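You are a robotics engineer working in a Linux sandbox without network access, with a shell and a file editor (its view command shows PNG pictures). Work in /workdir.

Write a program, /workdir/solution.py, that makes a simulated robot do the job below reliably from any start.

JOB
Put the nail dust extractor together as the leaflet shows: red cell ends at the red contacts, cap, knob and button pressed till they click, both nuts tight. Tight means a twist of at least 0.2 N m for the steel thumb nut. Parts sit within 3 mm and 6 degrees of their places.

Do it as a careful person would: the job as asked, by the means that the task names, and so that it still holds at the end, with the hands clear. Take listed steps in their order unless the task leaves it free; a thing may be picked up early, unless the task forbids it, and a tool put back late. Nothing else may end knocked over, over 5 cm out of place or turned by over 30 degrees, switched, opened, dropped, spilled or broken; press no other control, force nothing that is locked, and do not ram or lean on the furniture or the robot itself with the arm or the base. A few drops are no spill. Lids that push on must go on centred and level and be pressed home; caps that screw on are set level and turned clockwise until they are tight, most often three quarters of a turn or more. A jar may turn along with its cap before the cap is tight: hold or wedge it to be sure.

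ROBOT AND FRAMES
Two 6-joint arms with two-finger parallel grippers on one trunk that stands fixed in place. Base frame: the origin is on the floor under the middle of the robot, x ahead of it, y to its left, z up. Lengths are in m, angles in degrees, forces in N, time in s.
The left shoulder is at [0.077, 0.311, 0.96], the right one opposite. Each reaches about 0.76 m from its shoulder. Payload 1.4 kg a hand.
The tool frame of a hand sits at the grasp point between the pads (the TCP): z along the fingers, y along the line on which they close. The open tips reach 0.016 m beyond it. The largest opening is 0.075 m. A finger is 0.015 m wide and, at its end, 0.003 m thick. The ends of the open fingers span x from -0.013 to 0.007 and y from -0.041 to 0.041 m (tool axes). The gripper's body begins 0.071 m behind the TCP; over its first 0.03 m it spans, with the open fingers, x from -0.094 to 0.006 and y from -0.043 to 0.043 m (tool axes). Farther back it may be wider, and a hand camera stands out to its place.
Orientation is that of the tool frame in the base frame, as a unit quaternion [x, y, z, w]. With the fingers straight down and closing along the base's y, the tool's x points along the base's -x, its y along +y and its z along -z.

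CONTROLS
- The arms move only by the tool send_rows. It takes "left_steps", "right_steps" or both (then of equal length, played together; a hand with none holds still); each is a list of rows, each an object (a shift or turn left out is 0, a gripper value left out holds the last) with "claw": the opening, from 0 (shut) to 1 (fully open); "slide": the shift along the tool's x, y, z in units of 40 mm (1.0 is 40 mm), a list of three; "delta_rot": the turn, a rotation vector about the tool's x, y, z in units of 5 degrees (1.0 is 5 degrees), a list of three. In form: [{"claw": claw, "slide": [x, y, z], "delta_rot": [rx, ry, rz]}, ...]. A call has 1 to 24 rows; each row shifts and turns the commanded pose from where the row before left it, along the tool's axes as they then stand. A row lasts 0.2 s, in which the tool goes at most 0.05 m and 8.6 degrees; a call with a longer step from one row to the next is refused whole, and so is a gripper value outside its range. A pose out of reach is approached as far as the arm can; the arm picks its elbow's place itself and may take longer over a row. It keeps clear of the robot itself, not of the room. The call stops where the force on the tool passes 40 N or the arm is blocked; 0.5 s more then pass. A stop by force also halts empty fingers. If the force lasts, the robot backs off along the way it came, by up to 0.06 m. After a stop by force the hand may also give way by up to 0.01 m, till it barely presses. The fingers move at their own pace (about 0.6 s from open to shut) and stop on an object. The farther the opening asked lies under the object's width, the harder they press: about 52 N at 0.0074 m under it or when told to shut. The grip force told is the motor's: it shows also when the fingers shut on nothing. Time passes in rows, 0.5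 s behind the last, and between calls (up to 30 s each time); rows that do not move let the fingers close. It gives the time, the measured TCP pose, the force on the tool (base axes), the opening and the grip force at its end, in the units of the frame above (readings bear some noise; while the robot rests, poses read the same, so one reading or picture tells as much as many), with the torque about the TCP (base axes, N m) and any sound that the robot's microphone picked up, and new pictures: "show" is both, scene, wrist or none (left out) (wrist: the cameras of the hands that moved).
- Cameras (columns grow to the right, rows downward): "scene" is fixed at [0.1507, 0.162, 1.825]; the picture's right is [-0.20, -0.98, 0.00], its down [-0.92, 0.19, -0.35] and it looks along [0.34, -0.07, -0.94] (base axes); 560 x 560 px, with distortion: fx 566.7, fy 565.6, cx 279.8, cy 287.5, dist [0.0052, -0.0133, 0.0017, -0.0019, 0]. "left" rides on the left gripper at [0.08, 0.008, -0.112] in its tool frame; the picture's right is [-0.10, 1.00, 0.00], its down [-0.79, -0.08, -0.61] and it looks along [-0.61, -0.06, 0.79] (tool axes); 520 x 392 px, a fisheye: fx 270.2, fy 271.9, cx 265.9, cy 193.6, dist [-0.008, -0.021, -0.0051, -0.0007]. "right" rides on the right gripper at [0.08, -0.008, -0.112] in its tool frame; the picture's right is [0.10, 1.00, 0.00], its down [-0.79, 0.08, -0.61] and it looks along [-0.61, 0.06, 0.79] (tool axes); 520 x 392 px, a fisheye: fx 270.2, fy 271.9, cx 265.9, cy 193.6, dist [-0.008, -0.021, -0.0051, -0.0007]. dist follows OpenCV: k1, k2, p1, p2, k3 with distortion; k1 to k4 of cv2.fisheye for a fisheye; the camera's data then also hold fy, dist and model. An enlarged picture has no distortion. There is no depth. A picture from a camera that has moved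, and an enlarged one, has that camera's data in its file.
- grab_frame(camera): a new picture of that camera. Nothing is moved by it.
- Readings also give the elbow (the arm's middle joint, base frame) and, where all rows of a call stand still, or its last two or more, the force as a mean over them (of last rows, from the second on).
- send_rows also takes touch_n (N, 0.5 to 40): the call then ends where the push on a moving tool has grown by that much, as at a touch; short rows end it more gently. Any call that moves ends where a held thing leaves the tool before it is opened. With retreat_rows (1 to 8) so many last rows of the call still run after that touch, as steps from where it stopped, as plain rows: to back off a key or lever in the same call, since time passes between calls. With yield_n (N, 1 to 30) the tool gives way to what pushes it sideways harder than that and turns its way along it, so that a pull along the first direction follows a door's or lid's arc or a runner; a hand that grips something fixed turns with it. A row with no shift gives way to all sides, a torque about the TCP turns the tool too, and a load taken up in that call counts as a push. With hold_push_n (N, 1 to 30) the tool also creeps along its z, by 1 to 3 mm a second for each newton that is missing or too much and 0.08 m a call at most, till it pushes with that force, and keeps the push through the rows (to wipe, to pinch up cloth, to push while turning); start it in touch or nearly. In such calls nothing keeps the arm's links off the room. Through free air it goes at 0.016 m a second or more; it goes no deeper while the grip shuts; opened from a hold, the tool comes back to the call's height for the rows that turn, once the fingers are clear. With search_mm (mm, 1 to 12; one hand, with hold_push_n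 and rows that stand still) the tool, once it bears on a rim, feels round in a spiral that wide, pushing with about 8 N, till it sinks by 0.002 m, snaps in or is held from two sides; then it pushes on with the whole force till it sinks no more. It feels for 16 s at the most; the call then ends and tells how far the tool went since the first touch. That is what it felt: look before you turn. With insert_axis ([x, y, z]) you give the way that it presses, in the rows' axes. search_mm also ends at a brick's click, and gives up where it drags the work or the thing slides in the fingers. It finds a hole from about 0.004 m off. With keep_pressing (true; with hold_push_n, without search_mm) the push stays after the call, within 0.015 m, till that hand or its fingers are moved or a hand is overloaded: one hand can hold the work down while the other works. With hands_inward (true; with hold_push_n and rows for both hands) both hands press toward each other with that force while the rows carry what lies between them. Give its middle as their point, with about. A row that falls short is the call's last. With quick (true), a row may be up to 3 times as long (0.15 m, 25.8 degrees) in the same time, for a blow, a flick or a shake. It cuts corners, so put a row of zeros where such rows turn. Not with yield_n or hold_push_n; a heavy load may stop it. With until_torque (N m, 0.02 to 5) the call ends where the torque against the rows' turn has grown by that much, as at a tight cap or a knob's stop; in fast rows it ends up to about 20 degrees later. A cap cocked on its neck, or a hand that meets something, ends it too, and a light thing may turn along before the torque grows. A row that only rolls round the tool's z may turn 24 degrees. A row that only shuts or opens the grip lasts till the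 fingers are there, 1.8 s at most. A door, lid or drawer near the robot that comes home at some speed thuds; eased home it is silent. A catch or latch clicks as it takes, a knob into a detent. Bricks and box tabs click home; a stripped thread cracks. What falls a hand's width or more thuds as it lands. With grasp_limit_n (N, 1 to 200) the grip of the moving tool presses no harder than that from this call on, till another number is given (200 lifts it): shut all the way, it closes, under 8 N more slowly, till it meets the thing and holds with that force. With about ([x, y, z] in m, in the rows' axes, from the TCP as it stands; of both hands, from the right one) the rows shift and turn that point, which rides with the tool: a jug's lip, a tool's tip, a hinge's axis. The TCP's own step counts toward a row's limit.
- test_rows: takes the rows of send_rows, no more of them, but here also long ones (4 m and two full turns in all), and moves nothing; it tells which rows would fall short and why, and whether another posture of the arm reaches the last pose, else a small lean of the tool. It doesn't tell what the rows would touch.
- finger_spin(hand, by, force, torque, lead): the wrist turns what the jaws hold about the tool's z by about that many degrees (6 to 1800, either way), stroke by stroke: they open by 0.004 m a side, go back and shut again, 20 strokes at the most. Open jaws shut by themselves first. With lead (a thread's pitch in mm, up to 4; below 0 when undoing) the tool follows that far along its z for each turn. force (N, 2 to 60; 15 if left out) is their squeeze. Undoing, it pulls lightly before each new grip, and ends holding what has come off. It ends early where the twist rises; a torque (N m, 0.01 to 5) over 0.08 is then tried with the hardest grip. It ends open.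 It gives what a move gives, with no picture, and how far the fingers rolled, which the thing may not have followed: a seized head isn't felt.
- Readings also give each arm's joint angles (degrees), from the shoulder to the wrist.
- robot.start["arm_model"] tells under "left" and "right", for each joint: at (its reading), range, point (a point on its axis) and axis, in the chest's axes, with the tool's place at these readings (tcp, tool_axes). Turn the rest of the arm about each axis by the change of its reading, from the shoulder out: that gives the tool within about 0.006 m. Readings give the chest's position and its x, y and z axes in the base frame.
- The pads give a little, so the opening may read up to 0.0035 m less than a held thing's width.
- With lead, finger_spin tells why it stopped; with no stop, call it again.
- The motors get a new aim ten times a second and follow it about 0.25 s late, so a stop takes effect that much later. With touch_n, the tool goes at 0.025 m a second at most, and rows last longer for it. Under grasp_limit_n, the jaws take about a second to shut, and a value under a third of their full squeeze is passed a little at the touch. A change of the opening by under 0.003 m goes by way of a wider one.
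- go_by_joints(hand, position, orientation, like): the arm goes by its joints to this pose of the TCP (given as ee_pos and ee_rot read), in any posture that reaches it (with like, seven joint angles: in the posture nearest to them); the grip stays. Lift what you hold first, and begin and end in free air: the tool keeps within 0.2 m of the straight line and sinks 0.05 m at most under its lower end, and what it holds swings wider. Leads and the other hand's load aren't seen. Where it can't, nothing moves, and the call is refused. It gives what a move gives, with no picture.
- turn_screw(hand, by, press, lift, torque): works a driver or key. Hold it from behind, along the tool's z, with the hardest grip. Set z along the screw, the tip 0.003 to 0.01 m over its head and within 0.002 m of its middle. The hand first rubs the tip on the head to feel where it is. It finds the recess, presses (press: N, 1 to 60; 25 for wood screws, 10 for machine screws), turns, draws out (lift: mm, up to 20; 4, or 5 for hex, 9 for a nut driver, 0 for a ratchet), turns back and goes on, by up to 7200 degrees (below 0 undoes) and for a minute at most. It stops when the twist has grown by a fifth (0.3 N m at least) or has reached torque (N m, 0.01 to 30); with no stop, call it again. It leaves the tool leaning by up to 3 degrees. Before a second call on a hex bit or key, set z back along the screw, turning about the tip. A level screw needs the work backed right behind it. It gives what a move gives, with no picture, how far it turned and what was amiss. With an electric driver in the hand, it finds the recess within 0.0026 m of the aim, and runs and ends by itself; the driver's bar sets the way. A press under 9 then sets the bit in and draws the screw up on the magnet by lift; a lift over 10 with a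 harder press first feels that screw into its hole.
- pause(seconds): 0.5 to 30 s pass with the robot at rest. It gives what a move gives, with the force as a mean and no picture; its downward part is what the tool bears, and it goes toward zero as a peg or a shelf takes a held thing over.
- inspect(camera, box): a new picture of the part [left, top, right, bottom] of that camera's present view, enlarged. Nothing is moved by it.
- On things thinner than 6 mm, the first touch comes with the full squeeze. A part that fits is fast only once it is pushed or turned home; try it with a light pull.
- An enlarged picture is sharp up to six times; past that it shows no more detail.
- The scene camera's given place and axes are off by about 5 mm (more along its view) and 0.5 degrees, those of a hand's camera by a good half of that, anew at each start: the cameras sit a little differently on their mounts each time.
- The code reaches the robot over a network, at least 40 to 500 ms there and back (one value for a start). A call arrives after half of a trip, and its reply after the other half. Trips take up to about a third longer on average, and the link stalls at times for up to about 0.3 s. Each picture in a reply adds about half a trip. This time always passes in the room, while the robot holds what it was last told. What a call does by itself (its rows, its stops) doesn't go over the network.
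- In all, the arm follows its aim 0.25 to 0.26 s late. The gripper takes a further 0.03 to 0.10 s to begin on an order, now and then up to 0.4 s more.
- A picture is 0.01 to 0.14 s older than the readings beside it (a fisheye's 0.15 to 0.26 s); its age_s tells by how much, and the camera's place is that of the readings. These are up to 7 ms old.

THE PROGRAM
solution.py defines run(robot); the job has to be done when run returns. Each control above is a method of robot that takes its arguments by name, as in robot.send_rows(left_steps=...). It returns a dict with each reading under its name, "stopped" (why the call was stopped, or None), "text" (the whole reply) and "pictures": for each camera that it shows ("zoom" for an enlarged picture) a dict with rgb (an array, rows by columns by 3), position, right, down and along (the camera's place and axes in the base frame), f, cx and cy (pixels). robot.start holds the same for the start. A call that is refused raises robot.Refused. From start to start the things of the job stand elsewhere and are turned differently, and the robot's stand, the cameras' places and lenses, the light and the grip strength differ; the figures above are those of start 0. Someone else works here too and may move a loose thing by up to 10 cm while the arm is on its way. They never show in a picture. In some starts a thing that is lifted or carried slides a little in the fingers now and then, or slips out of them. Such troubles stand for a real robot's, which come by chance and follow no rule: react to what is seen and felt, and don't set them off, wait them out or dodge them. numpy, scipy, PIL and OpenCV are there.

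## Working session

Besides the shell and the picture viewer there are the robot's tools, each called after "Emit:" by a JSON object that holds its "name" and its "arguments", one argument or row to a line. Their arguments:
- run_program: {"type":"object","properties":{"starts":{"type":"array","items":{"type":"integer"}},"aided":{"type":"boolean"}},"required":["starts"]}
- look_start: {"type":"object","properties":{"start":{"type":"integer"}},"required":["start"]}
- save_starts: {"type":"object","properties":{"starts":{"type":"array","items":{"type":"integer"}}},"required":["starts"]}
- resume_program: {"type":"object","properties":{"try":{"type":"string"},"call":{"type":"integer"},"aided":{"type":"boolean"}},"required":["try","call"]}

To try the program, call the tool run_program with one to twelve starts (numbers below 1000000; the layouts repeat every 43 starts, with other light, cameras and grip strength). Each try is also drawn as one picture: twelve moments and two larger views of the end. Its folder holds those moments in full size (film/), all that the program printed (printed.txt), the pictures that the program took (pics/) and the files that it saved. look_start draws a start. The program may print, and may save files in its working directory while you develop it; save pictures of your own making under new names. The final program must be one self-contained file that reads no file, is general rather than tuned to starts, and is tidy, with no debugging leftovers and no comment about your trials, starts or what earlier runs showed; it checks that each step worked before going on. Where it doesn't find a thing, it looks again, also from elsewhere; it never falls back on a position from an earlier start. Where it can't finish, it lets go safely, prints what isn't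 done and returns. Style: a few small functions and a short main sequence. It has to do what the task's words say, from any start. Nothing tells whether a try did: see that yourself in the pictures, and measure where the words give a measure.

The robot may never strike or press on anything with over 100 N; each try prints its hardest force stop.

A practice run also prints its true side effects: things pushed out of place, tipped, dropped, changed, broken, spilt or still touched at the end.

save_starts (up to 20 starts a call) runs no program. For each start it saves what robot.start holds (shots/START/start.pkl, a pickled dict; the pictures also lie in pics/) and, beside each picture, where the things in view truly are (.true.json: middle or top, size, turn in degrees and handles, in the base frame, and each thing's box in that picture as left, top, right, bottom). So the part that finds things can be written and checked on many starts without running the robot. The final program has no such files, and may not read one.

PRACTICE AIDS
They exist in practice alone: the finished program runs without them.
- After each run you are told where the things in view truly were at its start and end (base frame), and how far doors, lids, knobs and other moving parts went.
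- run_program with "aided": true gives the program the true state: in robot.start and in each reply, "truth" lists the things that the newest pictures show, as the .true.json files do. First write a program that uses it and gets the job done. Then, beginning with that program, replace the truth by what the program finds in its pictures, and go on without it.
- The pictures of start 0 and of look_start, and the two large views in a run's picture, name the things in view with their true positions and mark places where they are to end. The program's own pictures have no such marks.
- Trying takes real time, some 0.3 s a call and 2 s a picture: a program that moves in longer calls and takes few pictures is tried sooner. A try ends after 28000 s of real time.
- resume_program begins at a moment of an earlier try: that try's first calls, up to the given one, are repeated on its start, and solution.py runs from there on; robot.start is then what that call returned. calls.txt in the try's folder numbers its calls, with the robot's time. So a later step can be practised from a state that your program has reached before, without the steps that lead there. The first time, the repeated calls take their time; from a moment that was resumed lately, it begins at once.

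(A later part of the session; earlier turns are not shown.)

```bash
cd /workdir && cat src/d_arm.py src/e_bench.py
```

```text
# ---------------------------------------------------------------- calibration

def bend(q, errors):
    """What the true joint angles have beyond their readings: offsets, and a sag under the arm's weight."""
    sag = np.zeros((3, 6))
    sag[[0, 1, 1, 2], [1, 1, 2, 3]] = errors[6:10]
    return errors[:6] + np.sin(pitches(q)) @ sag


def true_pose(side, q, errors):
    return frame(errors[10:13]) @ forward(side, q + bend(q, errors)) @ frame(errors[13:16], rot(*errors[16:]))


class Calibration:
    """A Kalman filter over the housing's pose and the errors of both arms."""

    DOUBT = np.r_[[2.5 * DEG] * 6, [0.7 * DEG] * 4, [3 * MM] * 3, [0.8 * MM] * 3, [0.3 * DEG] * 3]
    SLOT = {"left": slice(6, 25), "right": slice(25, 44)}

    def __init__(self):
        self.housing, self.errors = frame((0, 0, MAT_TOP)), {side: np.zeros(19) for side in SIGN}
        self.cov = np.diag(np.r_[np.zeros(6), self.DOUBT, self.DOUBT] ** 2)

    def loosen(self, shift, turn):
        """Allows for the housing to have slid by so many mm and degrees."""
        self.cov[:6, :6] += spread([shift, shift, 0], [0, 0, turn])

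    def expect(self, side, q):
        """How the housing's apparent pose depends on the state, and its covariance."""
        pose = true_pose(side, q, self.errors[side])
        A = np.eye(6, 44)
        A[:, self.SLOT[side]] = derivative(lambda e: pose @ inv(true_pose(side, q, e)) @ self.housing, self.errors[side])
        tool = A[:, self.SLOT[side]][:, 13:]
        return A, A @ self.cov @ A.T + tool @ spread(0.4, 0.12) @ tool.T

    def update(self, side, q, seen):
        A, cov = self.expect(side, q)
        gain = self.cov @ A.T @ inv(cov)
        step = gain @ offset(seen.pose, self.housing)
        self.cov -= gain @ (cov - seen.cov) @ gain.T
        self.housing = moved(self.housing, step[:6])
        self.errors = {name: self.errors[name] + step[slot] for name, slot in self.SLOT.items()}


# ---------------------------------------------------------------- the arms

STIFFNESS = np.array([80, 80, 80, 10, 10, 10])
FRICTION = np.array([0.45, 1.15, 1.1, 1.15, 1.05, 0.85]) * DEG
RUN_UP = np.array([0, 0, 0, -1.4, 1.5, 1.5]) * DEG
TRAVEL_HEIGHT, WIDEST = 0.92, 75


def lag(q, way):
    """By how much each joint trails its command while it turns that way."""
    reach = np.sin(pitches(q)) @ [UPPER, FORE, 0.074]
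    falling, rising = [0.6, 0.2 + 4.6 * reach, 1.3, 1.35, 1.22, 0.95], [0.6, 0.4 + 2.8 * reach, 0.85, 1.3, 1.22, 0.95]
    return np.where(way > 0, rising, falling) * np.sign(way) * DEG


def between(a, b, count):
    return [a + (b - a) * (k + 1) / count for k in range(count)]


def size_of(A, B):
    """A step's length in rows."""
    step = offset(B, A)
    return max(norm(step[:3]) / 0.045, norm(step[3:]) / (8 * DEG))


def row_of(step):
    return {"slide": (step[:3, 3] / 0.04).tolist(), "delta_rot": (rotvec(step[:3, :3]) / (5 * DEG)).tolist()}


class Arm:
    """Moves one arm in true coordinates, leading each soft joint by the lag that its friction causes."""

    def __init__(self, robot, side, calibration):
        self.robot, self.side, self.calibration = robot, side, calibration
        self.lens = robot.start["pictures"][side]
        self.mount = inv(read_pose(robot.start, side)) @ camera_pose(self.lens)
        self.slack, self.white = FRICTION, 5.25
        self.clicks, self.held = 0, None  # held: the pose in the tool of the part in the fingers
        self.take(robot.start, resync=True)

    def take(self, reading, resync=False):
        self.reading, self.q = reading, read_joints(reading, self.side)
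        self.opening = reading[self.side + "_grip_width"] / MM
        self.clicks += "heard: snap" in reading["text"]
        self.halted = reading["stopped"] or ("out of reach" if "approached as far as" in reading["text"] else None)
        if resync or self.halted:
            self.aim, self.command = self.q, read_pose(reading, self.side)
        if reading["stopped"]: note(self.side, "STOP", reading["stopped"])  # dbg
        trace(self, reading)  # dbg

    def pose_at(self, q):
        return true_pose(self.side, q, self.calibration.errors[self.side])

    @property
    def pose(self):
        return self.pose_at(self.q)

    def joints(self, T):
        """The readings at which the tool truly is at T, and the angle that is then left to spare."""
        errors = self.calibration.errors[self.side]
        true = inverse(self.side, frame(-errors[10:13]) @ T @ inv(frame(errors[13:16], rot(*errors[16:]))))
        q = true - bend(true - bend(true, errors), errors)
        return q, np.minimum(leeway(q), true[..., 2] - LOW[2] + 5 * DEG)

    def leaning(self, T):
        """Joints for the place of T, with the fingers tilted outward as far as the reach demands."""
        axis = unit(np.cross(T[:3, 3] - BASE[self.side], [0, 0, 1]))
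        for lean in np.arange(0, 60) * DEG:
            q, spare = self.joints(moved(T, np.r_[0, 0, 0, axis * lean]))
            if spare > 1.5 * DEG:
                return q
        raise Trouble("a place is out of reach")

    def rates(self, q, point):
        """How a point fixed to the tool shifts, and the tool turns, with each joint."""
        return derivative(lambda x: self.pose_at(x) @ frame(point), q)

    def rows(self, aims):
        """Rows that take the command through these joint angles, with what each of them aims at."""
        aim, command, rows = self.aim, self.command, []
        for goal in np.clip(aims, LOW, HIGH):
            count = int(max(1.1 * size_of(command, forward(self.side, goal)), np.abs(goal - aim).max() / (10 * DEG))) + 1
            for aim in between(aim, goal, count):
                step, command = inv(command) @ forward(self.side, aim), forward(self.side, aim)
                rows.append((row_of(step), aim, command))
        return rows

    def send(self, rows, **options):
        self.take(self.robot.send_rows(**{self.side + "_steps": rows}, **options))

    def play(self, aims, **options):
        """Commands these joint angles in turn."""
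        rows = self.rows(aims)
        for start in range(0, len(rows), 24):
            batch = rows[start:start + 24]
            _, self.aim, self.command = batch[-1]
            self.send([row for row, _, _ in batch], **options)
            if self.halted:
                raise Trouble(f"the {self.side} arm was stopped: {self.halted}")

    def lead(self, path):
        """The commands under which the joints keep to a path."""
        return [q + lag(q, step * (np.abs(step) > 0.02 * DEG)) for q, step in zip(path, np.diff([self.q, *path], axis=0))]

    def follow(self, path):
        """Runs a path of joint angles through free air."""
        last = path[-1] - [self.q, *path][max(len(path) - 4, 0)]  # dbg
        aims = self.lead(path)
        self.play(aims + [aims[-1]] * 2 + [path[-1]])
        note("    follow", (path[-1] - self.q) / DEG, last / DEG, np.abs(lag(path[-1], last)) / DEG, self.q[2] / DEG)  # dbg

    def line(self, A, B, pace=0.02):
        """Joint angles along a straight line, for so many m a row."""
        step = offset(B, A)
        count = int(max(norm(step[:3]) / pace, norm(step[3:]) / (200 * DEG * pace))) + 2
        return [self.leaning(moved(A, part)) for part in between(np.zeros(6), step, count)]

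    def go(self, goal, pace=0.02):
        self.follow(self.line(self.pose, goal, pace))

    def route(self, goal, height):
        """Joint angles that lead up to a height, across and down to the goal."""
        here = self.pose
        up = self.line(here, raised(here, height - here[2, 3]), 0.025) if here[2, 3] < height else [self.q]
        down = self.line(raised(goal, height - goal[2, 3]), goal, 0.025) if goal[2, 3] < height else []
        over = self.leaning(raised(goal, max(height - goal[2, 3], 0)))
        count = int(1.6 * max(size_of(self.pose_at(up[-1]), self.pose_at(over)), np.abs(over - up[-1]).max() / (9 * DEG))) + 2
        return up + [up[-1] + (over - up[-1]) * (1 - np.cos(a)) / 2 for a in between(0, np.pi, count)] + down

    def travel(self, goal, height=TRAVEL_HEIGHT):
        self.follow(self.route(goal, height))

    def mend(self, goal, point, within):
        """Turns the wrist till the shoulder alone can bring a point of the tool to its place at the goal, and
        gives that turn of the shoulder. A stuck joint can't make a small step, so it backs off for a run-up."""
        for attempt in range(10):
            rates = self.rates(self.q, point)
            miss = offset(goal @ frame(point), self.pose @ frame(point))
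            step = np.linalg.solve(rates[np.ix_([0, 1, 2, 5], [1, 3, 4, 5])], miss[[0, 1, 2, 5]])
            step = np.r_[0, step[0], 0, step[1:]]
            wrong = np.abs(step) * [0, 0, 0, 0.25, 0.18, 0.06] > within * max(1, attempt / 3)
            note("  mend", attempt, step / DEG, "tilt", (miss - rates @ step)[3:5] / DEG, "dz", miss[2] / MM, self.slack[3:] / DEG)  # dbg
            if not wrong.any() or attempt == 9:
                return step[1]
            gap = -max(miss[2], step[1] * rates[2, 1])
            if gap < 2.5 * MM:
                self.sink(self.swing(gap - 7 * MM))
                continue
            start, end = self.q + (step + RUN_UP) * wrong, self.q + step * wrong
            lead = np.sign(RUN_UP) * wrong
            self.play(between(self.q, start + lead * FRICTION, 2) + [start + lead * FRICTION]
                      + between(start - lead * self.slack, end - lead * self.slack, 5) + [end - lead * self.slack] * 2 + [end])
            self.slack = np.clip(self.slack + 0.7 * lead * (self.q - end), 0.3 * FRICTION, 2 * FRICTION)

    def swing(self, depth, q=None):
        """The turn of the shoulder that lowers the hand by that much."""
        return -depth / self.rates(self.q if q is None else q, np.zeros(3))[2, 1]

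    def sink(self, angle):
        """Lowers the hand by the shoulder alone, or lifts it."""
        start, turn = self.q, np.eye(6)[1] * angle
        path = between(start + 0.7 * lag(start, turn), start + turn + lag(start, turn), int(abs(angle) / (0.25 * DEG)) + 2)
        self.play(path + [path[-1]] * 2)
        note("  sink", angle / DEG, (self.q - start) / DEG)  # dbg
        self.rest()

    def rest(self):
        """Lets the command go to where the arm stands."""
        self.play([self.q])

    def push(self, point, force):
        """Presses a point of the tool straight down."""
        twist = self.rates(self.q, point)[2] * -force / STIFFNESS
        twist += FRICTION * np.clip(twist / FRICTION, -1, 1) * 0.7
        start = self.q
        self.play(between(start, start + twist, int(force / 3) + 3) + [start + twist] * 2)
        note("  push", force, offset(self.pose @ frame(point), self.pose_at(start) @ frame(point)) * U, self.reading[self.side + "_contact_force"])  # dbg
        self.play(between(self.aim, self.q, 3))

    def set_grip(self, opening, **options):
        self.send([{"claw": float(np.clip(opening / WIDEST, 0, 1))}], **options)

    def look(self, centre, radius):
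        """An enlarged picture of a ball in the room."""
        pose, lens = self.pose @ self.mount, self.lens
        way = apply(inv(pose), centre)
        angle = np.arctan2(norm(way[:2]), way[2])
        angle *= 1 + lens["dist"] @ angle ** np.array([2, 4, 6, 8])
        middle = np.array([lens["cx"], lens["cy"]]) + lens["f"] * angle * unit(way[:2])
        half = int(np.clip(lens["f"] * np.arctan(radius / norm(way)), 44, 150))
        left, top = np.clip(middle - half, 0, np.array(lens["rgb"].shape[1::-1]) - 2 * half).astype(int).tolist()
        reply = self.robot.inspect(camera=self.side, box=[left, top, left + 2 * half, top + 2 * half])
        tell(reply)  # dbg
        return View(reply["pictures"]["zoom"], pose, [(gripper_shape(round(self.opening)), self.pose), (DECK, spot())], self.white)

    def jump(self, T):
        """Goes to a pose as it reads, by the joints; this also tells where the command stands."""
        try:
            self.take(self.robot.go_by_joints(hand=self.side, position=T[:3, 3].tolist(),
                                              orientation=Rotation.from_matrix(T[:3, :3]).as_quat().tolist()))
        except self.robot.Refused:
            note("jump refused")  # dbg
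            return
        if not self.halted:
            self.aim, self.command = inverse(self.side, T), T

    def withdraw(self, height):
        """Lifts the hand straight up into free air."""
        self.go(raised(self.pose, height), 0.008)
        self.jump(forward(self.side, self.q))
# ---------------------------------------------------------------- the bench

FLIP = spot(90, yaw=180)  # the fan box looks the same when the housing is turned about it
PARKS = [(0.27, 0.36, 0.99), (0.2, 0.52, 1.0), (0.3, 0.2, 1.0)]


class Bench:
    """The arms, and what is known of the things in front of them."""

    def __init__(self, robot):
        self.robot, self.calibration = robot, Calibration()
        self.arms = {side: Arm(robot, side, self.calibration) for side in SIGN}
        self.loose, self.placed, self.shape, self.mat, self.surveys = [], [], HOUSING, np.eye(4), 0
        self.mishaps = []  # the ways to hold a part that have not worked in this step

    @property
    def housing(self):
        return self.calibration.housing

    def level(self, points):
        """The height of the mat or of the table under each point."""
        return MAT_TOP - MAT_THICKNESS * np.any(np.abs(apply(inv(self.mat), points)[:, :2]) > MAT_HALF, axis=1)

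    def height(self, points):
        return (points[:, 2] - self.level(points)).min()

    @property
    def assembly(self):
        return self.shape, self.housing

    def obstacles(self, but=None):
        return ([self.assembly] + [(shape, self.mat) for shape in SURROUNDINGS]
                + [(part.kind.shape, part.pose) for part in self.loose if part is not but])

    def add(self, step, part, T):
        """Notes that a part now sits in the housing, at T."""
        self.loose.remove(part)
        self.placed.append(step)
        self.shape = Shape(self.shape.solids + set_at(step.kind.shape, T))
        self.shape.tag = ('solids', self.shape.solids)  # dbg

    def headroom(self, arm, goal):
        """The height at which the hand clears all that lies on its way to a goal."""
        return TRAVEL_HEIGHT if norm((goal - arm.pose)[:2, 3]) > 0.03 else 0

    def make_room(self, worker):
        """Parks all but one arm."""
        for arm in self.arms.values():
            if arm is not worker and norm((arm.pose - park_pose(arm))[:3, 3]) > 0.04:
                arm.travel(park_pose(arm))


def park_pose(arm, place=PARKS[0]):
    return hand_pose(np.array(place) * [1, SIGN[arm.side], 1], 15 * SIGN[arm.side])


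def spot_housing(bench):
    """Finds the housing roughly in the scene camera, moving the arms if they hide it."""
    middle, fits = np.array([0.46, 0.02, MAT_TOP]), []
    for place in PARKS:
        for arm in bench.arms.values():
            arm.jump(park_pose(arm, place if arm.side == "left" else PARKS[0]))
        size = bench.robot.start["pictures"]["scene"]["rgb"].shape
        picture = bench.robot.inspect(camera="scene", box=[0, 0, size[1], size[0]])["pictures"]["zoom"]
        view = View(picture, camera_pose(picture))
        found = search(HOUSING, [frame(middle) @ spot(yaw=yaw) for yaw in range(0, 360, 5)],
                       Chart(view, raised(frame(middle), 0.04), 0.42, 3 * MM))
        fits += [fit(HOUSING, T, [view], spread([20, 20, 10], [0.7, 0.7, 5]), (3, 2, 1.2)) for _, T in found[:4]]
        best = max(fits, key=lambda f: f.support)
        fits.append(fit(HOUSING, best.pose @ FLIP, [view], spread([20, 20, 10], [0.7, 0.7, 5]), (3, 2, 1.2)))
        best = max(fits, key=lambda f: f.support)
        note("scene", best.support, best.pose[:3, 3] * 1e3, yaw_of(best.pose) / DEG); keep("scene", view, [(HOUSING, best.pose)])  # dbg
        if best.support > 0.43:
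            break
    bench.calibration.housing = frame((*best.pose[:2, 3], MAT_TOP), rot(z=yaw_of(best.pose)))
    bench.calibration.loosen(15, 1.5)
    return view, best.pose


def spot_mat(view, housing):
    """Finds the green mat under the housing."""
    middle, grid = frame(housing[:3, 3]), np.array(list(product(range(-140, 141, 10), range(-380, 381, 10), [0]))) * MM
    found = search(MAT, [middle @ spot(yaw=yaw) for yaw in range(-2, 3)], Chart(view, middle, 0.56, 4 * MM), 8)
    _, T = max(found, key=lambda pair: pair[0] + np.mean(view.tones(apply(pair[1], grid)) @ [-1, 1, 0] > 0.12))
    seen = fit(MAT, T, [view], spread([10, 10, 0.5], [0.3, 0.3, 1]), (3, 2, 1.2))
    note("mat", seen.support, seen.pose[:3, 3] * 1e3, yaw_of(seen.pose) / DEG); keep("mat", view, [(MAT, seen.pose)])  # dbg
    return seen.pose


def viewpoint(arm, centre, distance, yaw=0, tilt=-15):
    """A pose from which the camera sees a place past the fingertips, as steeply as the arm allows."""
    way = centre - BASE[arm.side]
    for lean, nearer, share in product(range(tilt, 50, 5), (0, 0.04), (1, 0.5, 0)):
        T = hand_pose(centre, share * np.arctan2(way[1], way[0]) / DEG + yaw, lean)
        T = T @ frame((distance - nearer) * np.array([np.sin(18 * DEG), 0, -np.cos(18 * DEG)]) - arm.mount[:3, 3])
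        if arm.joints(T)[1] > 6 * DEG and T[0, 3] > 0.24 and (T @ arm.mount)[0, 3] > 0.16 and T[2, 3] > 0.89:
            return T
    return None


def sight_housing(bench, arm, view):
    """Fits the housing in a picture and learns from it; gives its pose as this hand finds it here, or None."""
    before, calibration = arm.pose, bench.calibration
    _, cov = calibration.expect(arm.side, arm.q)
    if np.sqrt(np.trace(cov[:3, :3])) > 4 * MM:
        seen, flipped = (refit(bench.shape, T, view, apply(T, np.array([0, 0, 0.03])), 0.16, 0.11, cov, range(-12, 13, 3))
                         for T in (bench.housing, bench.housing @ FLIP))
        if flipped.support > max(seen.support, 0.4):
            calibration.housing, seen = bench.housing @ FLIP, flipped
    else:
        seen = fit(bench.shape, bench.housing, [view], cov, (10, 5, 2.5, 1.2))
    note("housing", arm.side, seen.support, offset(seen.pose, bench.housing) * U, "sd", np.sqrt(np.diag(cov)) * U); keep("housing", view, [(bench.shape, seen.pose)], prior=bench.housing, cov=cov, q=arm.q, side=arm.side)  # dbg
    if seen.support < 0.4:
        return None
    calibration.update(arm.side, arm.q, seen)
    return arm.pose @ inv(before) @ seen.pose


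def calibrate_mount(arm):
    """Finds where the camera truly sits on the hand, from the outline of the open fingers."""
    tips = np.array([0, 0, 0.005])
    view = arm.look(apply(arm.pose, tips), 0.056)
    view.pose, view.eye, view.blockers = arm.mount, arm.mount[:3, 3], []
    seen = refit(OPEN_FINGERS, np.eye(4), view, tips, 0.06, 0.012, spread(3, 0.1))
    note("mount", arm.side, seen.support, offset(seen.pose, np.eye(4)) * U); keep("fingers", view, [(OPEN_FINGERS, seen.pose)])  # dbg
    return seen


def calibrate(bench, arm):
    """Shows the hand's camera its own fingers and the housing from several postures."""
    arm.set_grip(WIDEST)
    fits = []
    for x, y in ((0.3, 0.3), (0.4, 0.4), (0.36, 0.2), (0.42, 0.3)):
        arm.travel(hand_pose((x, y * SIGN[arm.side], 0.95), 0, 10))
        fits.append(calibrate_mount(arm))
        if fits[-1].support > 0.62:
            break
    arm.mount = inv(max(fits, key=lambda f: f.support).pose) @ arm.mount
    arm.set_grip(0)
    middle, sightings = bench.housing[:3, 3] + [0, 0, 0.03], 0
    for distance, yaw, tilt in ((0.33, 0, -10), (0.3, -50, 10), (0.25, 0, 25), (0.28, 50, -5), (0.33, 20, 15), (0.26, -20, 0)):
        T = viewpoint(arm, middle, distance, yaw, tilt)
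        if T is not None and sightings < 4:
            arm.travel(T)
            sightings += sight_housing(bench, arm, arm.look(middle, 0.16)) is not None
    if sightings < 3:
        raise Trouble(f"the {arm.side} camera does not find the housing")


def survey(bench, arm, tiles):
    """Pictures of the table on this arm's side of the housing, each with the place that it shows."""
    views = []
    bench.make_room(arm)
    arm.set_grip(0)
    for x, y in tiles:
        centre = np.array([bench.mat[0, 3] + x, bench.housing[1, 3] + y * SIGN[arm.side], MAT_TOP - 2 * MM])
        while (T := viewpoint(arm, centre, 0.37)) is None and centre[0] < 0.32:
            centre[0] += 0.02
        if T is None: note("no viewpoint", centre)  # dbg
        if T is not None:
            arm.travel(T)
            views.append((arm.look(centre, 0.17), centre))
            views[-1][0].blockers.append(bench.assembly)
            keep("survey", views[-1][0], centre=centre, housing=bench.housing)  # dbg
    if not bench.surveys:
        arm.white = np.median([np.log(np.percentile(view.smooth, 90, axis=(0, 1))) for view, _ in views], axis=0)
    for view, _ in views:
        view.white = arm.white
    return views


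TILES = [[(-0.14, 0), (-0.12, 0.2), (0.1, 0.2), (0.1, 0.43), (-0.12, 0.43)],
         [(-0.12, 0.1), (0.13, 0.08), (0, 0.16), (0.14, 0.32), (0, 0.35), (0, 0.52), (-0.15, 0.32)]]


def take_stock(bench):
    """Finds the parts that are still loose, from other viewpoints each time."""
    views = [view for arm in bench.arms.values() for view in survey(bench, arm, TILES[bench.surveys % 2])]
    bench.loose = [part for part in bench.loose if part.overlaps(*bench.assembly)]
    bench.surveys += 1
    for kind in KINDS:
        count = sum(step.kind is kind for step in STEPS) - sum(thing.kind is kind for thing in bench.placed + bench.loose)
        found = [guess for view, centre in views for guess in guesses(kind, view, centre, 0.19)] if count else []
        bench.loose += best_parts(kind, found, bench.obstacles(), count, 4 + 4 * count)
    note("stock", [(p.kind.name, (p.place * 1e3).round().tolist(), round(p.score, 2)) for p in bench.loose])  # dbg


def set_up(bench):
    view, housing = spot_housing(bench)
    mat = spot_mat(view, housing)
    for arm in bench.arms.values():
        bench.make_room(arm)
        calibrate(bench, arm)
    shift = (bench.housing - housing) @ spot(45)
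    bench.mat = frame((*(mat + shift)[:2, 3], MAT_TOP), rot(z=yaw_of(mat)))
```

```bash
cd /workdir && cat src/f_plan.py src/g_move.py
```

```text
# ---------------------------------------------------------------- planning a grasp

PAD = np.array([[x, 0, z] for z in range(17) for x in range(-7 - (16 - z) // 2, 7)]) * MM


@lru_cache(None)
def hold_pose(kind, grip, tilt):
    """The tool's pose in the part's frame, with the pads' share that bears on the part centred on it."""
    (yaw, shift, _), (low, high) = grip, np.array(kind.band) * MM
    T = hand_pose((0, 0, 0), 0, tilt)
    pad = apply(T, PAD)
    bearing = pad[pad[:, 2] < pad[:, 2].min() + high - low]
    return spot(yaw=yaw) @ frame((shift * MM - bearing[:, 0].mean(), 0, low - pad[:, 2].min())) @ T


def strain(arm, poses):
    """How awkward each pose and the way down to it are for the arm; infinite if out of reach."""
    total = 0
    for height, margin in (0, 4 * DEG), (0.02, 2 * DEG):
        q, spare = arm.joints(raised(poses, height))
        elbow, wrist, lean, roll = np.abs(q.T[2:]) / DEG
        awkward = [np.maximum(55 - elbow, 0) / 9, np.maximum(wrist - 72, 0) / 12, lean / 45, (lean / 50) ** 2, roll / 110]
        total += np.where(spare > margin, np.sum(np.square(awkward), 0), np.inf) / 2
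    return total


def crowding(bench, arm, T):
    """Grows as the hand comes near the robot's body; infinite if it meets that, or its camera the table."""
    gap = min(body_gap(forward(arm.side, arm.joints(raised(T, height))[0])) for height in (0, 0.03, 0.06))
    return 3 * max(1 - gap / 0.04, 0) if gap > 10 * MM and bench.height(apply(T, CAMERA.points)) > 6 * MM else np.inf


def clearance(T, opening, obstacles):
    """How near the hand at T comes to any of the obstacles, in mm."""
    hand, gaps = gripper_shape(round(opening)), [1.0]
    for shape, pose in obstacles:
        if norm(pose[:2, 3] - T[:2, 3]) < shape.radius + 0.2:
            gaps += [shape.gap(apply(inv(pose) @ T, hand.points)), hand.gap(apply(inv(T) @ pose, shape.points)),
                     shape.gap(apply(inv(pose) @ T, CAMERA.points)) - 5 * MM]
    return min(gaps) / MM


class Holds:
    """The ways in which the hands can hold a part that is at some pose."""

    def __init__(self, bench, part, pose, seated=False):
        self.bench, self.part, self.kind, self.pose, self.seated = bench, part, part.kind, pose, seated
        self.obstacles = bench.obstacles(part)
        self.bottom = min(bench.height(apply(pose, self.kind.shape.points)), 0) - 0.5 * MM
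        self.room = ((16, 3), (10, 2), (5, 0.5)) if seated else ((24, 5), (16, 4), (10, 3), (7, 2))
        self.ways, self.known = {}, {}
        for way in product(bench.arms.values(), self.kind.grips, range(-30, 50, 5)):
            poses = pose @ self.kind.turns @ hold_pose(self.kind, *way[1:])
            costs = strain(way[0], poses)
            self.ways[way] = [(costs[i], poses[i]) for i in np.argsort(costs) if costs[i] < np.inf]

    @cached_property
    def least(self):
        """The cost of the handiest way."""
        cost = np.inf
        for way in sorted(self.ways, key=self.floor):
            cost = min(cost, self.best(way)[0]) if self.floor(way) + 0.5 < cost else cost
        return cost

    def floor(self, way):
        return self.ways[way][0][0] if self.ways[way] else np.inf

    def options(self, way):
        """For a way to hold it: the costs, tool poses and openings with which the hand fits in."""
        arm, (_, _, width), _ = way
        for cost, T in self.ways[way]:
            cost += crowding(self.bench, arm, T)
            if cost == np.inf:
                continue
            eye, middle = (T @ arm.mount)[:3, 3], self.pose[None, :3, 3]
            hidden = DECK.hides(eye, middle) | HOUSING.hides(*(apply(inv(self.bench.housing), p) for p in (eye, middle)), -8 * MM)
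            for rank, (extra, gap) in enumerate(self.room):
                opening = min(width + extra, WIDEST)
                if (self.bench.height(apply(T, gripper_shape(round(opening)).points)) > self.bottom
                        and clearance(T, opening, self.obstacles) > gap):
                    yield cost + 0.3 * rank ** 2 + 3 * hidden[0], T, opening
                    break

    def best(self, way):
        if way not in self.known:
            self.known[way] = min(islice(self.options(way), 3), key=lambda option: option[0], default=(np.inf, None, None))
        return self.known[way]


@dataclass
class Plan:
    cost: float
    arm: Arm = None
    part: Part = None
    width: float = 0
    hold: np.ndarray = None  # the tool's pose on the part
    pick: np.ndarray = None  # the tool's pose in the room, and its opening there
    opening: float = 0
    put: np.ndarray = None
    release: float = 0
    action: str = "rest"
    way: tuple = (None, None, 0)  # the arm, the grip and the tilt
    goal: Holds = None
    end: np.ndarray = None  # where a shove should leave the part


def plan_move(source, goal):
    """The handiest way to hold a part both where it is and where it is to go."""
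    def fixed(way):
        failures = sum(other[:2] == way[:2] and abs(other[2] - way[2]) < 10 for other in source.bench.mishaps)
        return ((way[2] - 5) / 22) ** 2 + 0.3 * min(source.kind.grips.index(way[1]), 3) + failures

    plan = Plan(np.inf)
    for way in sorted(source.ways, key=lambda w: fixed(w) + source.floor(w) + goal.floor(w)):
        if fixed(way) + source.floor(way) + goal.floor(way) >= plan.cost:
            break
        if goal.best(way)[0] < np.inf:
            (a, *pick), (b, *put) = source.best(way), goal.best(way)
            if fixed(way) + a + b < plan.cost:
                plan = Plan(fixed(way) + a + b, way[0], source.part, way[1][2], hold_pose(source.kind, *way[1:]), *pick, *put,
                            "seat" if goal.seated else "rest", way, goal)
    return plan


def room_round(bench, part, T):
    """How far a part at T keeps from the other things and from the table's edge."""
    kind = part.kind
    gaps = [apply(T, kind.shape.points)[:, 0].min() - (bench.mat[0, 3] - 0.21)]
    for shape, pose in bench.obstacles(part):
        if norm(pose[:2, 3] - T[:2, 3]) < shape.radius + kind.shape.radius + 0.03:
            inside = Part(kind, T).overlaps(shape, pose) or Part(kind, pose).overlaps(kind.shape, T)
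            gaps.append(-1 if inside else min(shape.gap(apply(inv(pose) @ T, kind.shape.points[::4])),
                                              kind.shape.gap(apply(inv(T) @ pose, shape.points[::2]))))
    return min(gaps)


def free_spots(bench, part):
    """Level poses on the table with room for a part, from the middle of the arms' reach outward."""
    kind, taken = part.kind, np.empty((0, 3))
    places = sorted(product(range(240, 600, 20), range(-440, 441, 20)), key=lambda p: np.hypot(p[0] - 380, abs(p[1]) * 0.5 - 60))
    for (x, y), yaw in product(places, range(0, 360 // kind.symmetry, 30)):
        if np.any(norm((taken - [x, y, yaw]) / [50, 50, 1], axis=1) < 1):
            continue
        T = spot(x, y, MAT_TOP / MM, yaw)
        middle, whole = (bench.level(apply(T, drum(r, 0, 1, n=8)[0])) for r in (25, kind.shape.radius / MM + 12))
        T[2, 3] = middle.min()
        if middle.min() == whole.max() and room_round(bench, part, T) > 12 * MM:
            taken = np.vstack([taken, [x, y, yaw]])
            yield T


def plan_rest(source, goal):
    """A move to a place on the table from which the part can be taken to its goal."""
    best = Plan(np.inf)
    for count, T in enumerate(free_spots(source.bench, source.part) if source.least + goal.least < np.inf else []):
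        middle = Holds(source.bench, source.part, T)
        plan = plan_move(source, middle)
        if plan.cost < best.cost:
            plan.cost += plan_move(middle, goal).cost + 2
            best = min(best, plan, key=lambda p: p.cost)
        if best.cost < count / 4 + 5 or count > 250:
            break
    return best


def shoved(part, point, way, distance):
    """The poses through which a part slides when a point of it is pushed along the table."""
    poses, local, drag = [part.pose], apply(inv(part.pose), point), (0.6 * part.kind.shape.radius) ** 2
    for _ in range(5):
        lever = (apply(poses[-1], local) - poses[-1][:3, 3]) * [1, 1, 0]
        shift = (drag * way + lever * (lever @ way)) / (drag + lever @ lever) * distance / 5
        poses.append(moved(poses[-1], np.r_[shift, np.cross(lever, shift) / drag]))
    return poses


def shove_hand(bench, part, point, way, distance):
    """The handiest plan to push a point of a part with the shut fingers, their tips at the point's height."""
    options, hand, obstacles = [], gripper_shape(0), bench.obstacles(part)
    for arm, yaw, lean in product(bench.arms.values(), range(0, 360, 30), range(-30, 46, 10)):
        R = rot(*unit(np.cross(point - BASE[arm.side], [0, 0, 1])) * lean * DEG) @ hand_pose(point, yaw)[:3, :3]
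        T = frame(point - [0, 0, (hand.points @ R[2]).min()], R)
        T[:2, 3] -= R[:2, 2] * 14 * MM
        options.append((strain(arm, np.array([frame(way * s) @ T for s in (-0.02, distance)])).sum() + (lean / 25) ** 2, arm, T))
    for cost, arm, T in sorted(options, key=lambda option: option[0])[:40]:
        starts = (frame(-way * back * MM) @ T for back in (10, 14, 19, 25))
        start = next((S for S in starts if clearance(S, 0, [(part.kind.shape, part.pose)]) > 3.5), None)
        if cost < np.inf and start is not None:
            end = frame(way * distance) @ T
            cost += crowding(bench, arm, start) + crowding(bench, arm, end)
            if cost < np.inf and all(clearance(S, 0, obstacles) > 3 for S in (start, (start + end) / 2, end)):
                return Plan(cost, arm, part, 0, inv(part.pose) @ start, start, 0, end, 0, "shove")
    return Plan(np.inf)


def plan_shove(bench, part):
    """A push that brings a part to where it can be taken, or at least nearer the middle of an arm's reach."""
    hull, options = part.kind.shape.hull[:, 0] * MM, []
    room = min(room_round(bench, part, part.pose) - MM, 5 * MM)
    for heading, share in product(np.arange(12) * 30 * DEG, (0, 0.6, -0.6) if part.kind.shape.radius > 0.02 else (0,)):
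        R = rot(z=heading)
        line = np.linspace([-0.13, 0, 0], [0, 0, 0], 131) + [0, share * (hull @ R[:2, 1]).max(), 0]
        entry = next(p for p in line @ R.T if p @ R[:, 0] > -MM or cv2.pointPolygonTest(part.kind.shape.hull, p[:2] / MM, False) >= 0)
        point, way = apply(part.pose, entry), unit(part.pose[:3, :3] @ R[:, 0] * [1, 1, 0])
        point[2] = bench.level(point + np.outer([-0.02, 0, 0.05], way)).max() + 3 * MM
        path = shoved(part, point, way, 0.05)
        steps = [bench.level(apply(T, np.c_[hull, hull[:, 0] * 0])).max() for T in path]
        if max(steps) == steps[0] and all(room_round(bench, part, T) > room for T in path[1:]):
            remote = min(abs(norm((path[-1][:3, 3] - base)[:2]) - 0.38) for base in BASE.values())
            options.append((min(Holds(bench, part, path[-1]).least, 6) + 30 * remote, point, way, path[-1]))
    best = Plan(np.inf)
    for cost, point, way, end in sorted(options, key=lambda option: option[0]):
        if cost < best.cost:
            plan = shove_hand(bench, part, point, way, 0.05)
            plan.cost, plan.end = cost + plan.cost / 3, end
            best = min(best, plan, key=lambda p: p.cost)
    return best


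def plan_nudge(bench, part, seat):
    """A push on that side of a filter which has stayed on the rim of its pocket."""
    outward = np.sign((inv(seat) @ bench.housing)[1, 3] * -1)
    sides = [([59, 0], [0, 9]), ([-59, 0], [0, 9]), ([0, 27 * outward], [25, 0])]
    middle, along = (np.array([*v, 0]) * MM for v in max(sides, key=lambda s: apply(part.pose, np.array([*s[0], 0]) * MM)[2]))
    plans = []
    for share in (0, 1, -1):
        point = np.r_[apply(part.pose, middle + share * along)[:2], seat[2, 3] + 12.5 * MM]
        plans.append(shove_hand(bench, part, point, -seat[:3, :3] @ unit(middle), 7 * MM))
        plans[-1].cost, plans[-1].end, plans[-1].action = plans[-1].cost / 3, seat, "nudge"
    return min(plans, key=lambda p: p.cost)
# ---------------------------------------------------------------- taking parts and putting them down

def close_up(arm, kind, T, blockers):
    view = arm.look(apply(T, np.array([0, 0, kind.shape.height / 2])), kind.shape.radius + 0.012)
    view.blockers += blockers
    return view


def refine(kind, starts, view, cov, slides=(0,), enough=0.55):
    """Fits a part from each of some poses in turn, until the fit is good enough."""
    best = Fit(starts[0], 0.0, cov)
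    for T in starts:
        if best.support < enough:
            best = max(best, fit_part(kind, T, view, cov, 2.5, slides), key=lambda f: f.support)
    tag = sys._getframe(1).f_code.co_name; note(tag, kind.name, best.support, offset(best.pose, starts[0]) * U, "shown", share_shown(kind, starts[0], view), "sd", np.sqrt(np.diag(best.cov)) * U); keep(tag + " " + kind.name, view, [(kind.shape, best.pose)], prior=starts[0], cov=cov)  # dbg
    return best


def check_place(bench, arm, part, doubt):
    """Corrects a part's pose by a close picture, unless little of it shows; False if it isn't there."""
    view = close_up(arm, part.kind, part.pose, [bench.assembly])
    seen = refine(part.kind, [part.pose], view, doubt, part.kind.slides[:3])
    if share_shown(part.kind, part.pose, view) < 0.25:
        return True
    if seen.support > 0.37:
        part.pose = levelled(seen.pose)
    return seen.support > 0.37


def relocate(bench, arm, part, reach):
    """Looks for a part within reach of where it was; False if it isn't there."""
    kind, centre = part.kind, np.r_[part.place[:2], max(part.place[2], MAT_TOP) - 2 * MM]
    view = arm.look(centre + [0, 0, kind.shape.height / 2], kind.shape.radius + reach)
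    view.blockers.append(bench.assembly)
    taken = [(p.kind.shape, p.pose) for p in bench.loose if p is not part]
    found = [p for rough in ([(1.0, part.pose, view)], guesses(kind, view, centre, reach + 0.01))
             for p in best_parts(kind, rough, taken, 1, 3)]
    keep("relocate " + kind.name, view, [(kind.shape, p.pose) for p in found], prior=part.pose)  # dbg
    if found:
        best = max(found, key=lambda p: p.score)
        note("relocated", kind.name, best.score, offset(nearest_turn(kind, best.pose, part.pose), part.pose) * U, "z", best.place[2] * 1e3, "tilt", tilt_of(best.pose) / DEG)  # dbg
        part.pose = levelled(nearest_turn(kind, best.pose, part.pose))
    return bool(found)


def look_round(bench, arm, part):
    """Looks for a part that is not where it was from farther off, and forgets it if it isn't seen."""
    T = viewpoint(arm, part.place, 0.33)
    if T is not None:
        arm.set_grip(0)
        arm.travel(T)
    if not relocate(bench, arm, part, 0.13):
        note("lost", part.kind.name)  # dbg
        bench.loose.remove(part)


def close_in(bench, plan):
    """Brings the open hand over the part; False if that doesn't lie as the plan had it."""
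    arm, part, kind = plan.arm, plan.part, plan.part.kind
    planned = part.pose = plan.pick @ inv(plan.hold)

    def as_planned():
        change = offset(part.pose, planned)
        return norm(change[:3]) < 10 * MM and norm(change[3:]) < 7 * DEG

    arm.set_grip(WIDEST)
    arm.travel(raised(plan.pick, 0.1), bench.headroom(arm, plan.pick))
    found = relocate(bench, arm, part, 0.025)
    if found and as_planned():
        arm.go(raised(part.pose @ plan.hold, max(kind.shape.height, 0.02) + 0.012))
        found = check_place(bench, arm, part, spread(2.5, 3))
    if not found:
        look_round(bench, arm, part)
    return found and as_planned()


def hover(arm, goal, gap=8 * MM):
    """Goes to where the shoulder alone lowers the tool by about that gap to the goal."""
    q = arm.leaning(goal)
    arm.go(arm.pose_at(q - np.eye(6)[1] * arm.swing(gap, q)), 0.008)


def settle(arm, goal, point):
    """Lowers the hand from just over a goal till a point of it is in its place."""
    extra = 0
    for within in np.array([1.1, 1.2, 1.3, 1.5, 1.8, 2.2, 2.6, 3]) * MM:
        angle, shoulder = arm.mend(goal, point, within), arm.q[1]
        if angle < -1.3 * arm.swing(within):
            arm.sink(angle - arm.swing(5 * MM))
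        elif angle > arm.swing(within):
            arm.sink(max(angle + extra, 0.05 * DEG))
            extra += 0.7 * (shoulder + angle - arm.q[1])
        else:
            note("settled", offset(arm.pose, goal) * U)  # dbg
            return
    raise Trouble("the hand does not get to its place")


def shove(plan):
    arm, start = plan.arm, plan.part.pose @ plan.hold
    arm.set_grip(0)
    hover(arm, start)
    settle(arm, start, np.array([0, 0, 0.014]))
    plan.part.pose = plan.end
    arm.go(start @ inv(plan.pick) @ plan.put, 0.005)
    arm.go(frame(unit((plan.pick - plan.put)[:3, 3]) * 0.008 + [0, 0, 0.035]) @ arm.pose, 0.008)


def study_hold(arm, plan):
    """Finds how the part sits in the fingers, where it may have slid or swung."""
    kind, T, axis = plan.part.kind, arm.pose @ arm.held, arm.pose[:3, 1]
    starts = [moved(T, np.r_[0, 0, -slide * MM, axis * swing * DEG]) for slide, swing in product((0, 5), (0, 10, -10))]
    view = close_up(arm, kind, T, [])
    seen = refine(kind, starts, view, spread(2, 3), kind.slides[:3])
    held = inv(arm.pose) @ frame(0.005 * (seen.pose[:3, 3] - view.eye)) @ seen.pose  # blur makes it look nearer
    if seen.support < 0.35 or tilt_of(plan.hold @ held) > 16 * DEG:
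        raise Trouble(f"the {kind.name} does not sit well in the fingers")
    arm.held = held


def pick_up(bench, plan):
    arm, part, kind = plan.arm, plan.part, plan.part.kind
    middle = np.array([0, 0, np.mean(kind.band) * MM])
    arm.set_grip(plan.opening)
    hover(arm, part.pose @ plan.hold)
    if not check_place(bench, arm, part, spread([2, 2, 1.5], 2)):
        raise Trouble(f"the {kind.name} is not between the fingers")
    settle(arm, part.pose @ plan.hold, apply(inv(plan.hold), middle))
    held = inv(arm.pose) @ part.pose
    arm.set_grip(0)
    note("closed", arm.opening, plan.width)  # dbg
    if abs(arm.opening + 1.2 - plan.width) > 3:
        raise Trouble(f"the fingers have missed the {kind.name}")
    held[1, 3] -= apply(held, middle)[1]
    arm.held = held
    bench.loose.remove(part)
    arm.go(raised(arm.pose, 0.03), 0.008)
    study_hold(arm, plan)


def let_go(bench, plan, opening):
    """Leaves the part where it is and lifts the fingers clear."""
    arm = plan.arm
    plan.part.pose, arm.held = levelled(arm.pose @ arm.held), None
    bench.loose.append(plan.part)
    arm.set_grip(opening)
    arm.withdraw(0.05)


def put_down(bench, plan, place, opening):
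    """Sets the part in the hand on the table."""
    arm = plan.arm
    arm.travel(raised(place, 0.025) @ inv(arm.held), bench.headroom(arm, place))
    with suppress(Trouble):
        study_hold(arm, plan)
    hover(arm, place @ inv(arm.held))
    for _ in range(4):
        height = arm.pose[2, 3]
        arm.sink(arm.swing(max((arm.pose @ arm.held)[2, 3] - place[2, 3], 0) + 3 * MM))
        if height - arm.pose[2, 3] < 1.5 * MM:
            break
    note("put down", offset(arm.pose @ arm.held, place) * U)  # dbg
    let_go(bench, plan, opening)
```

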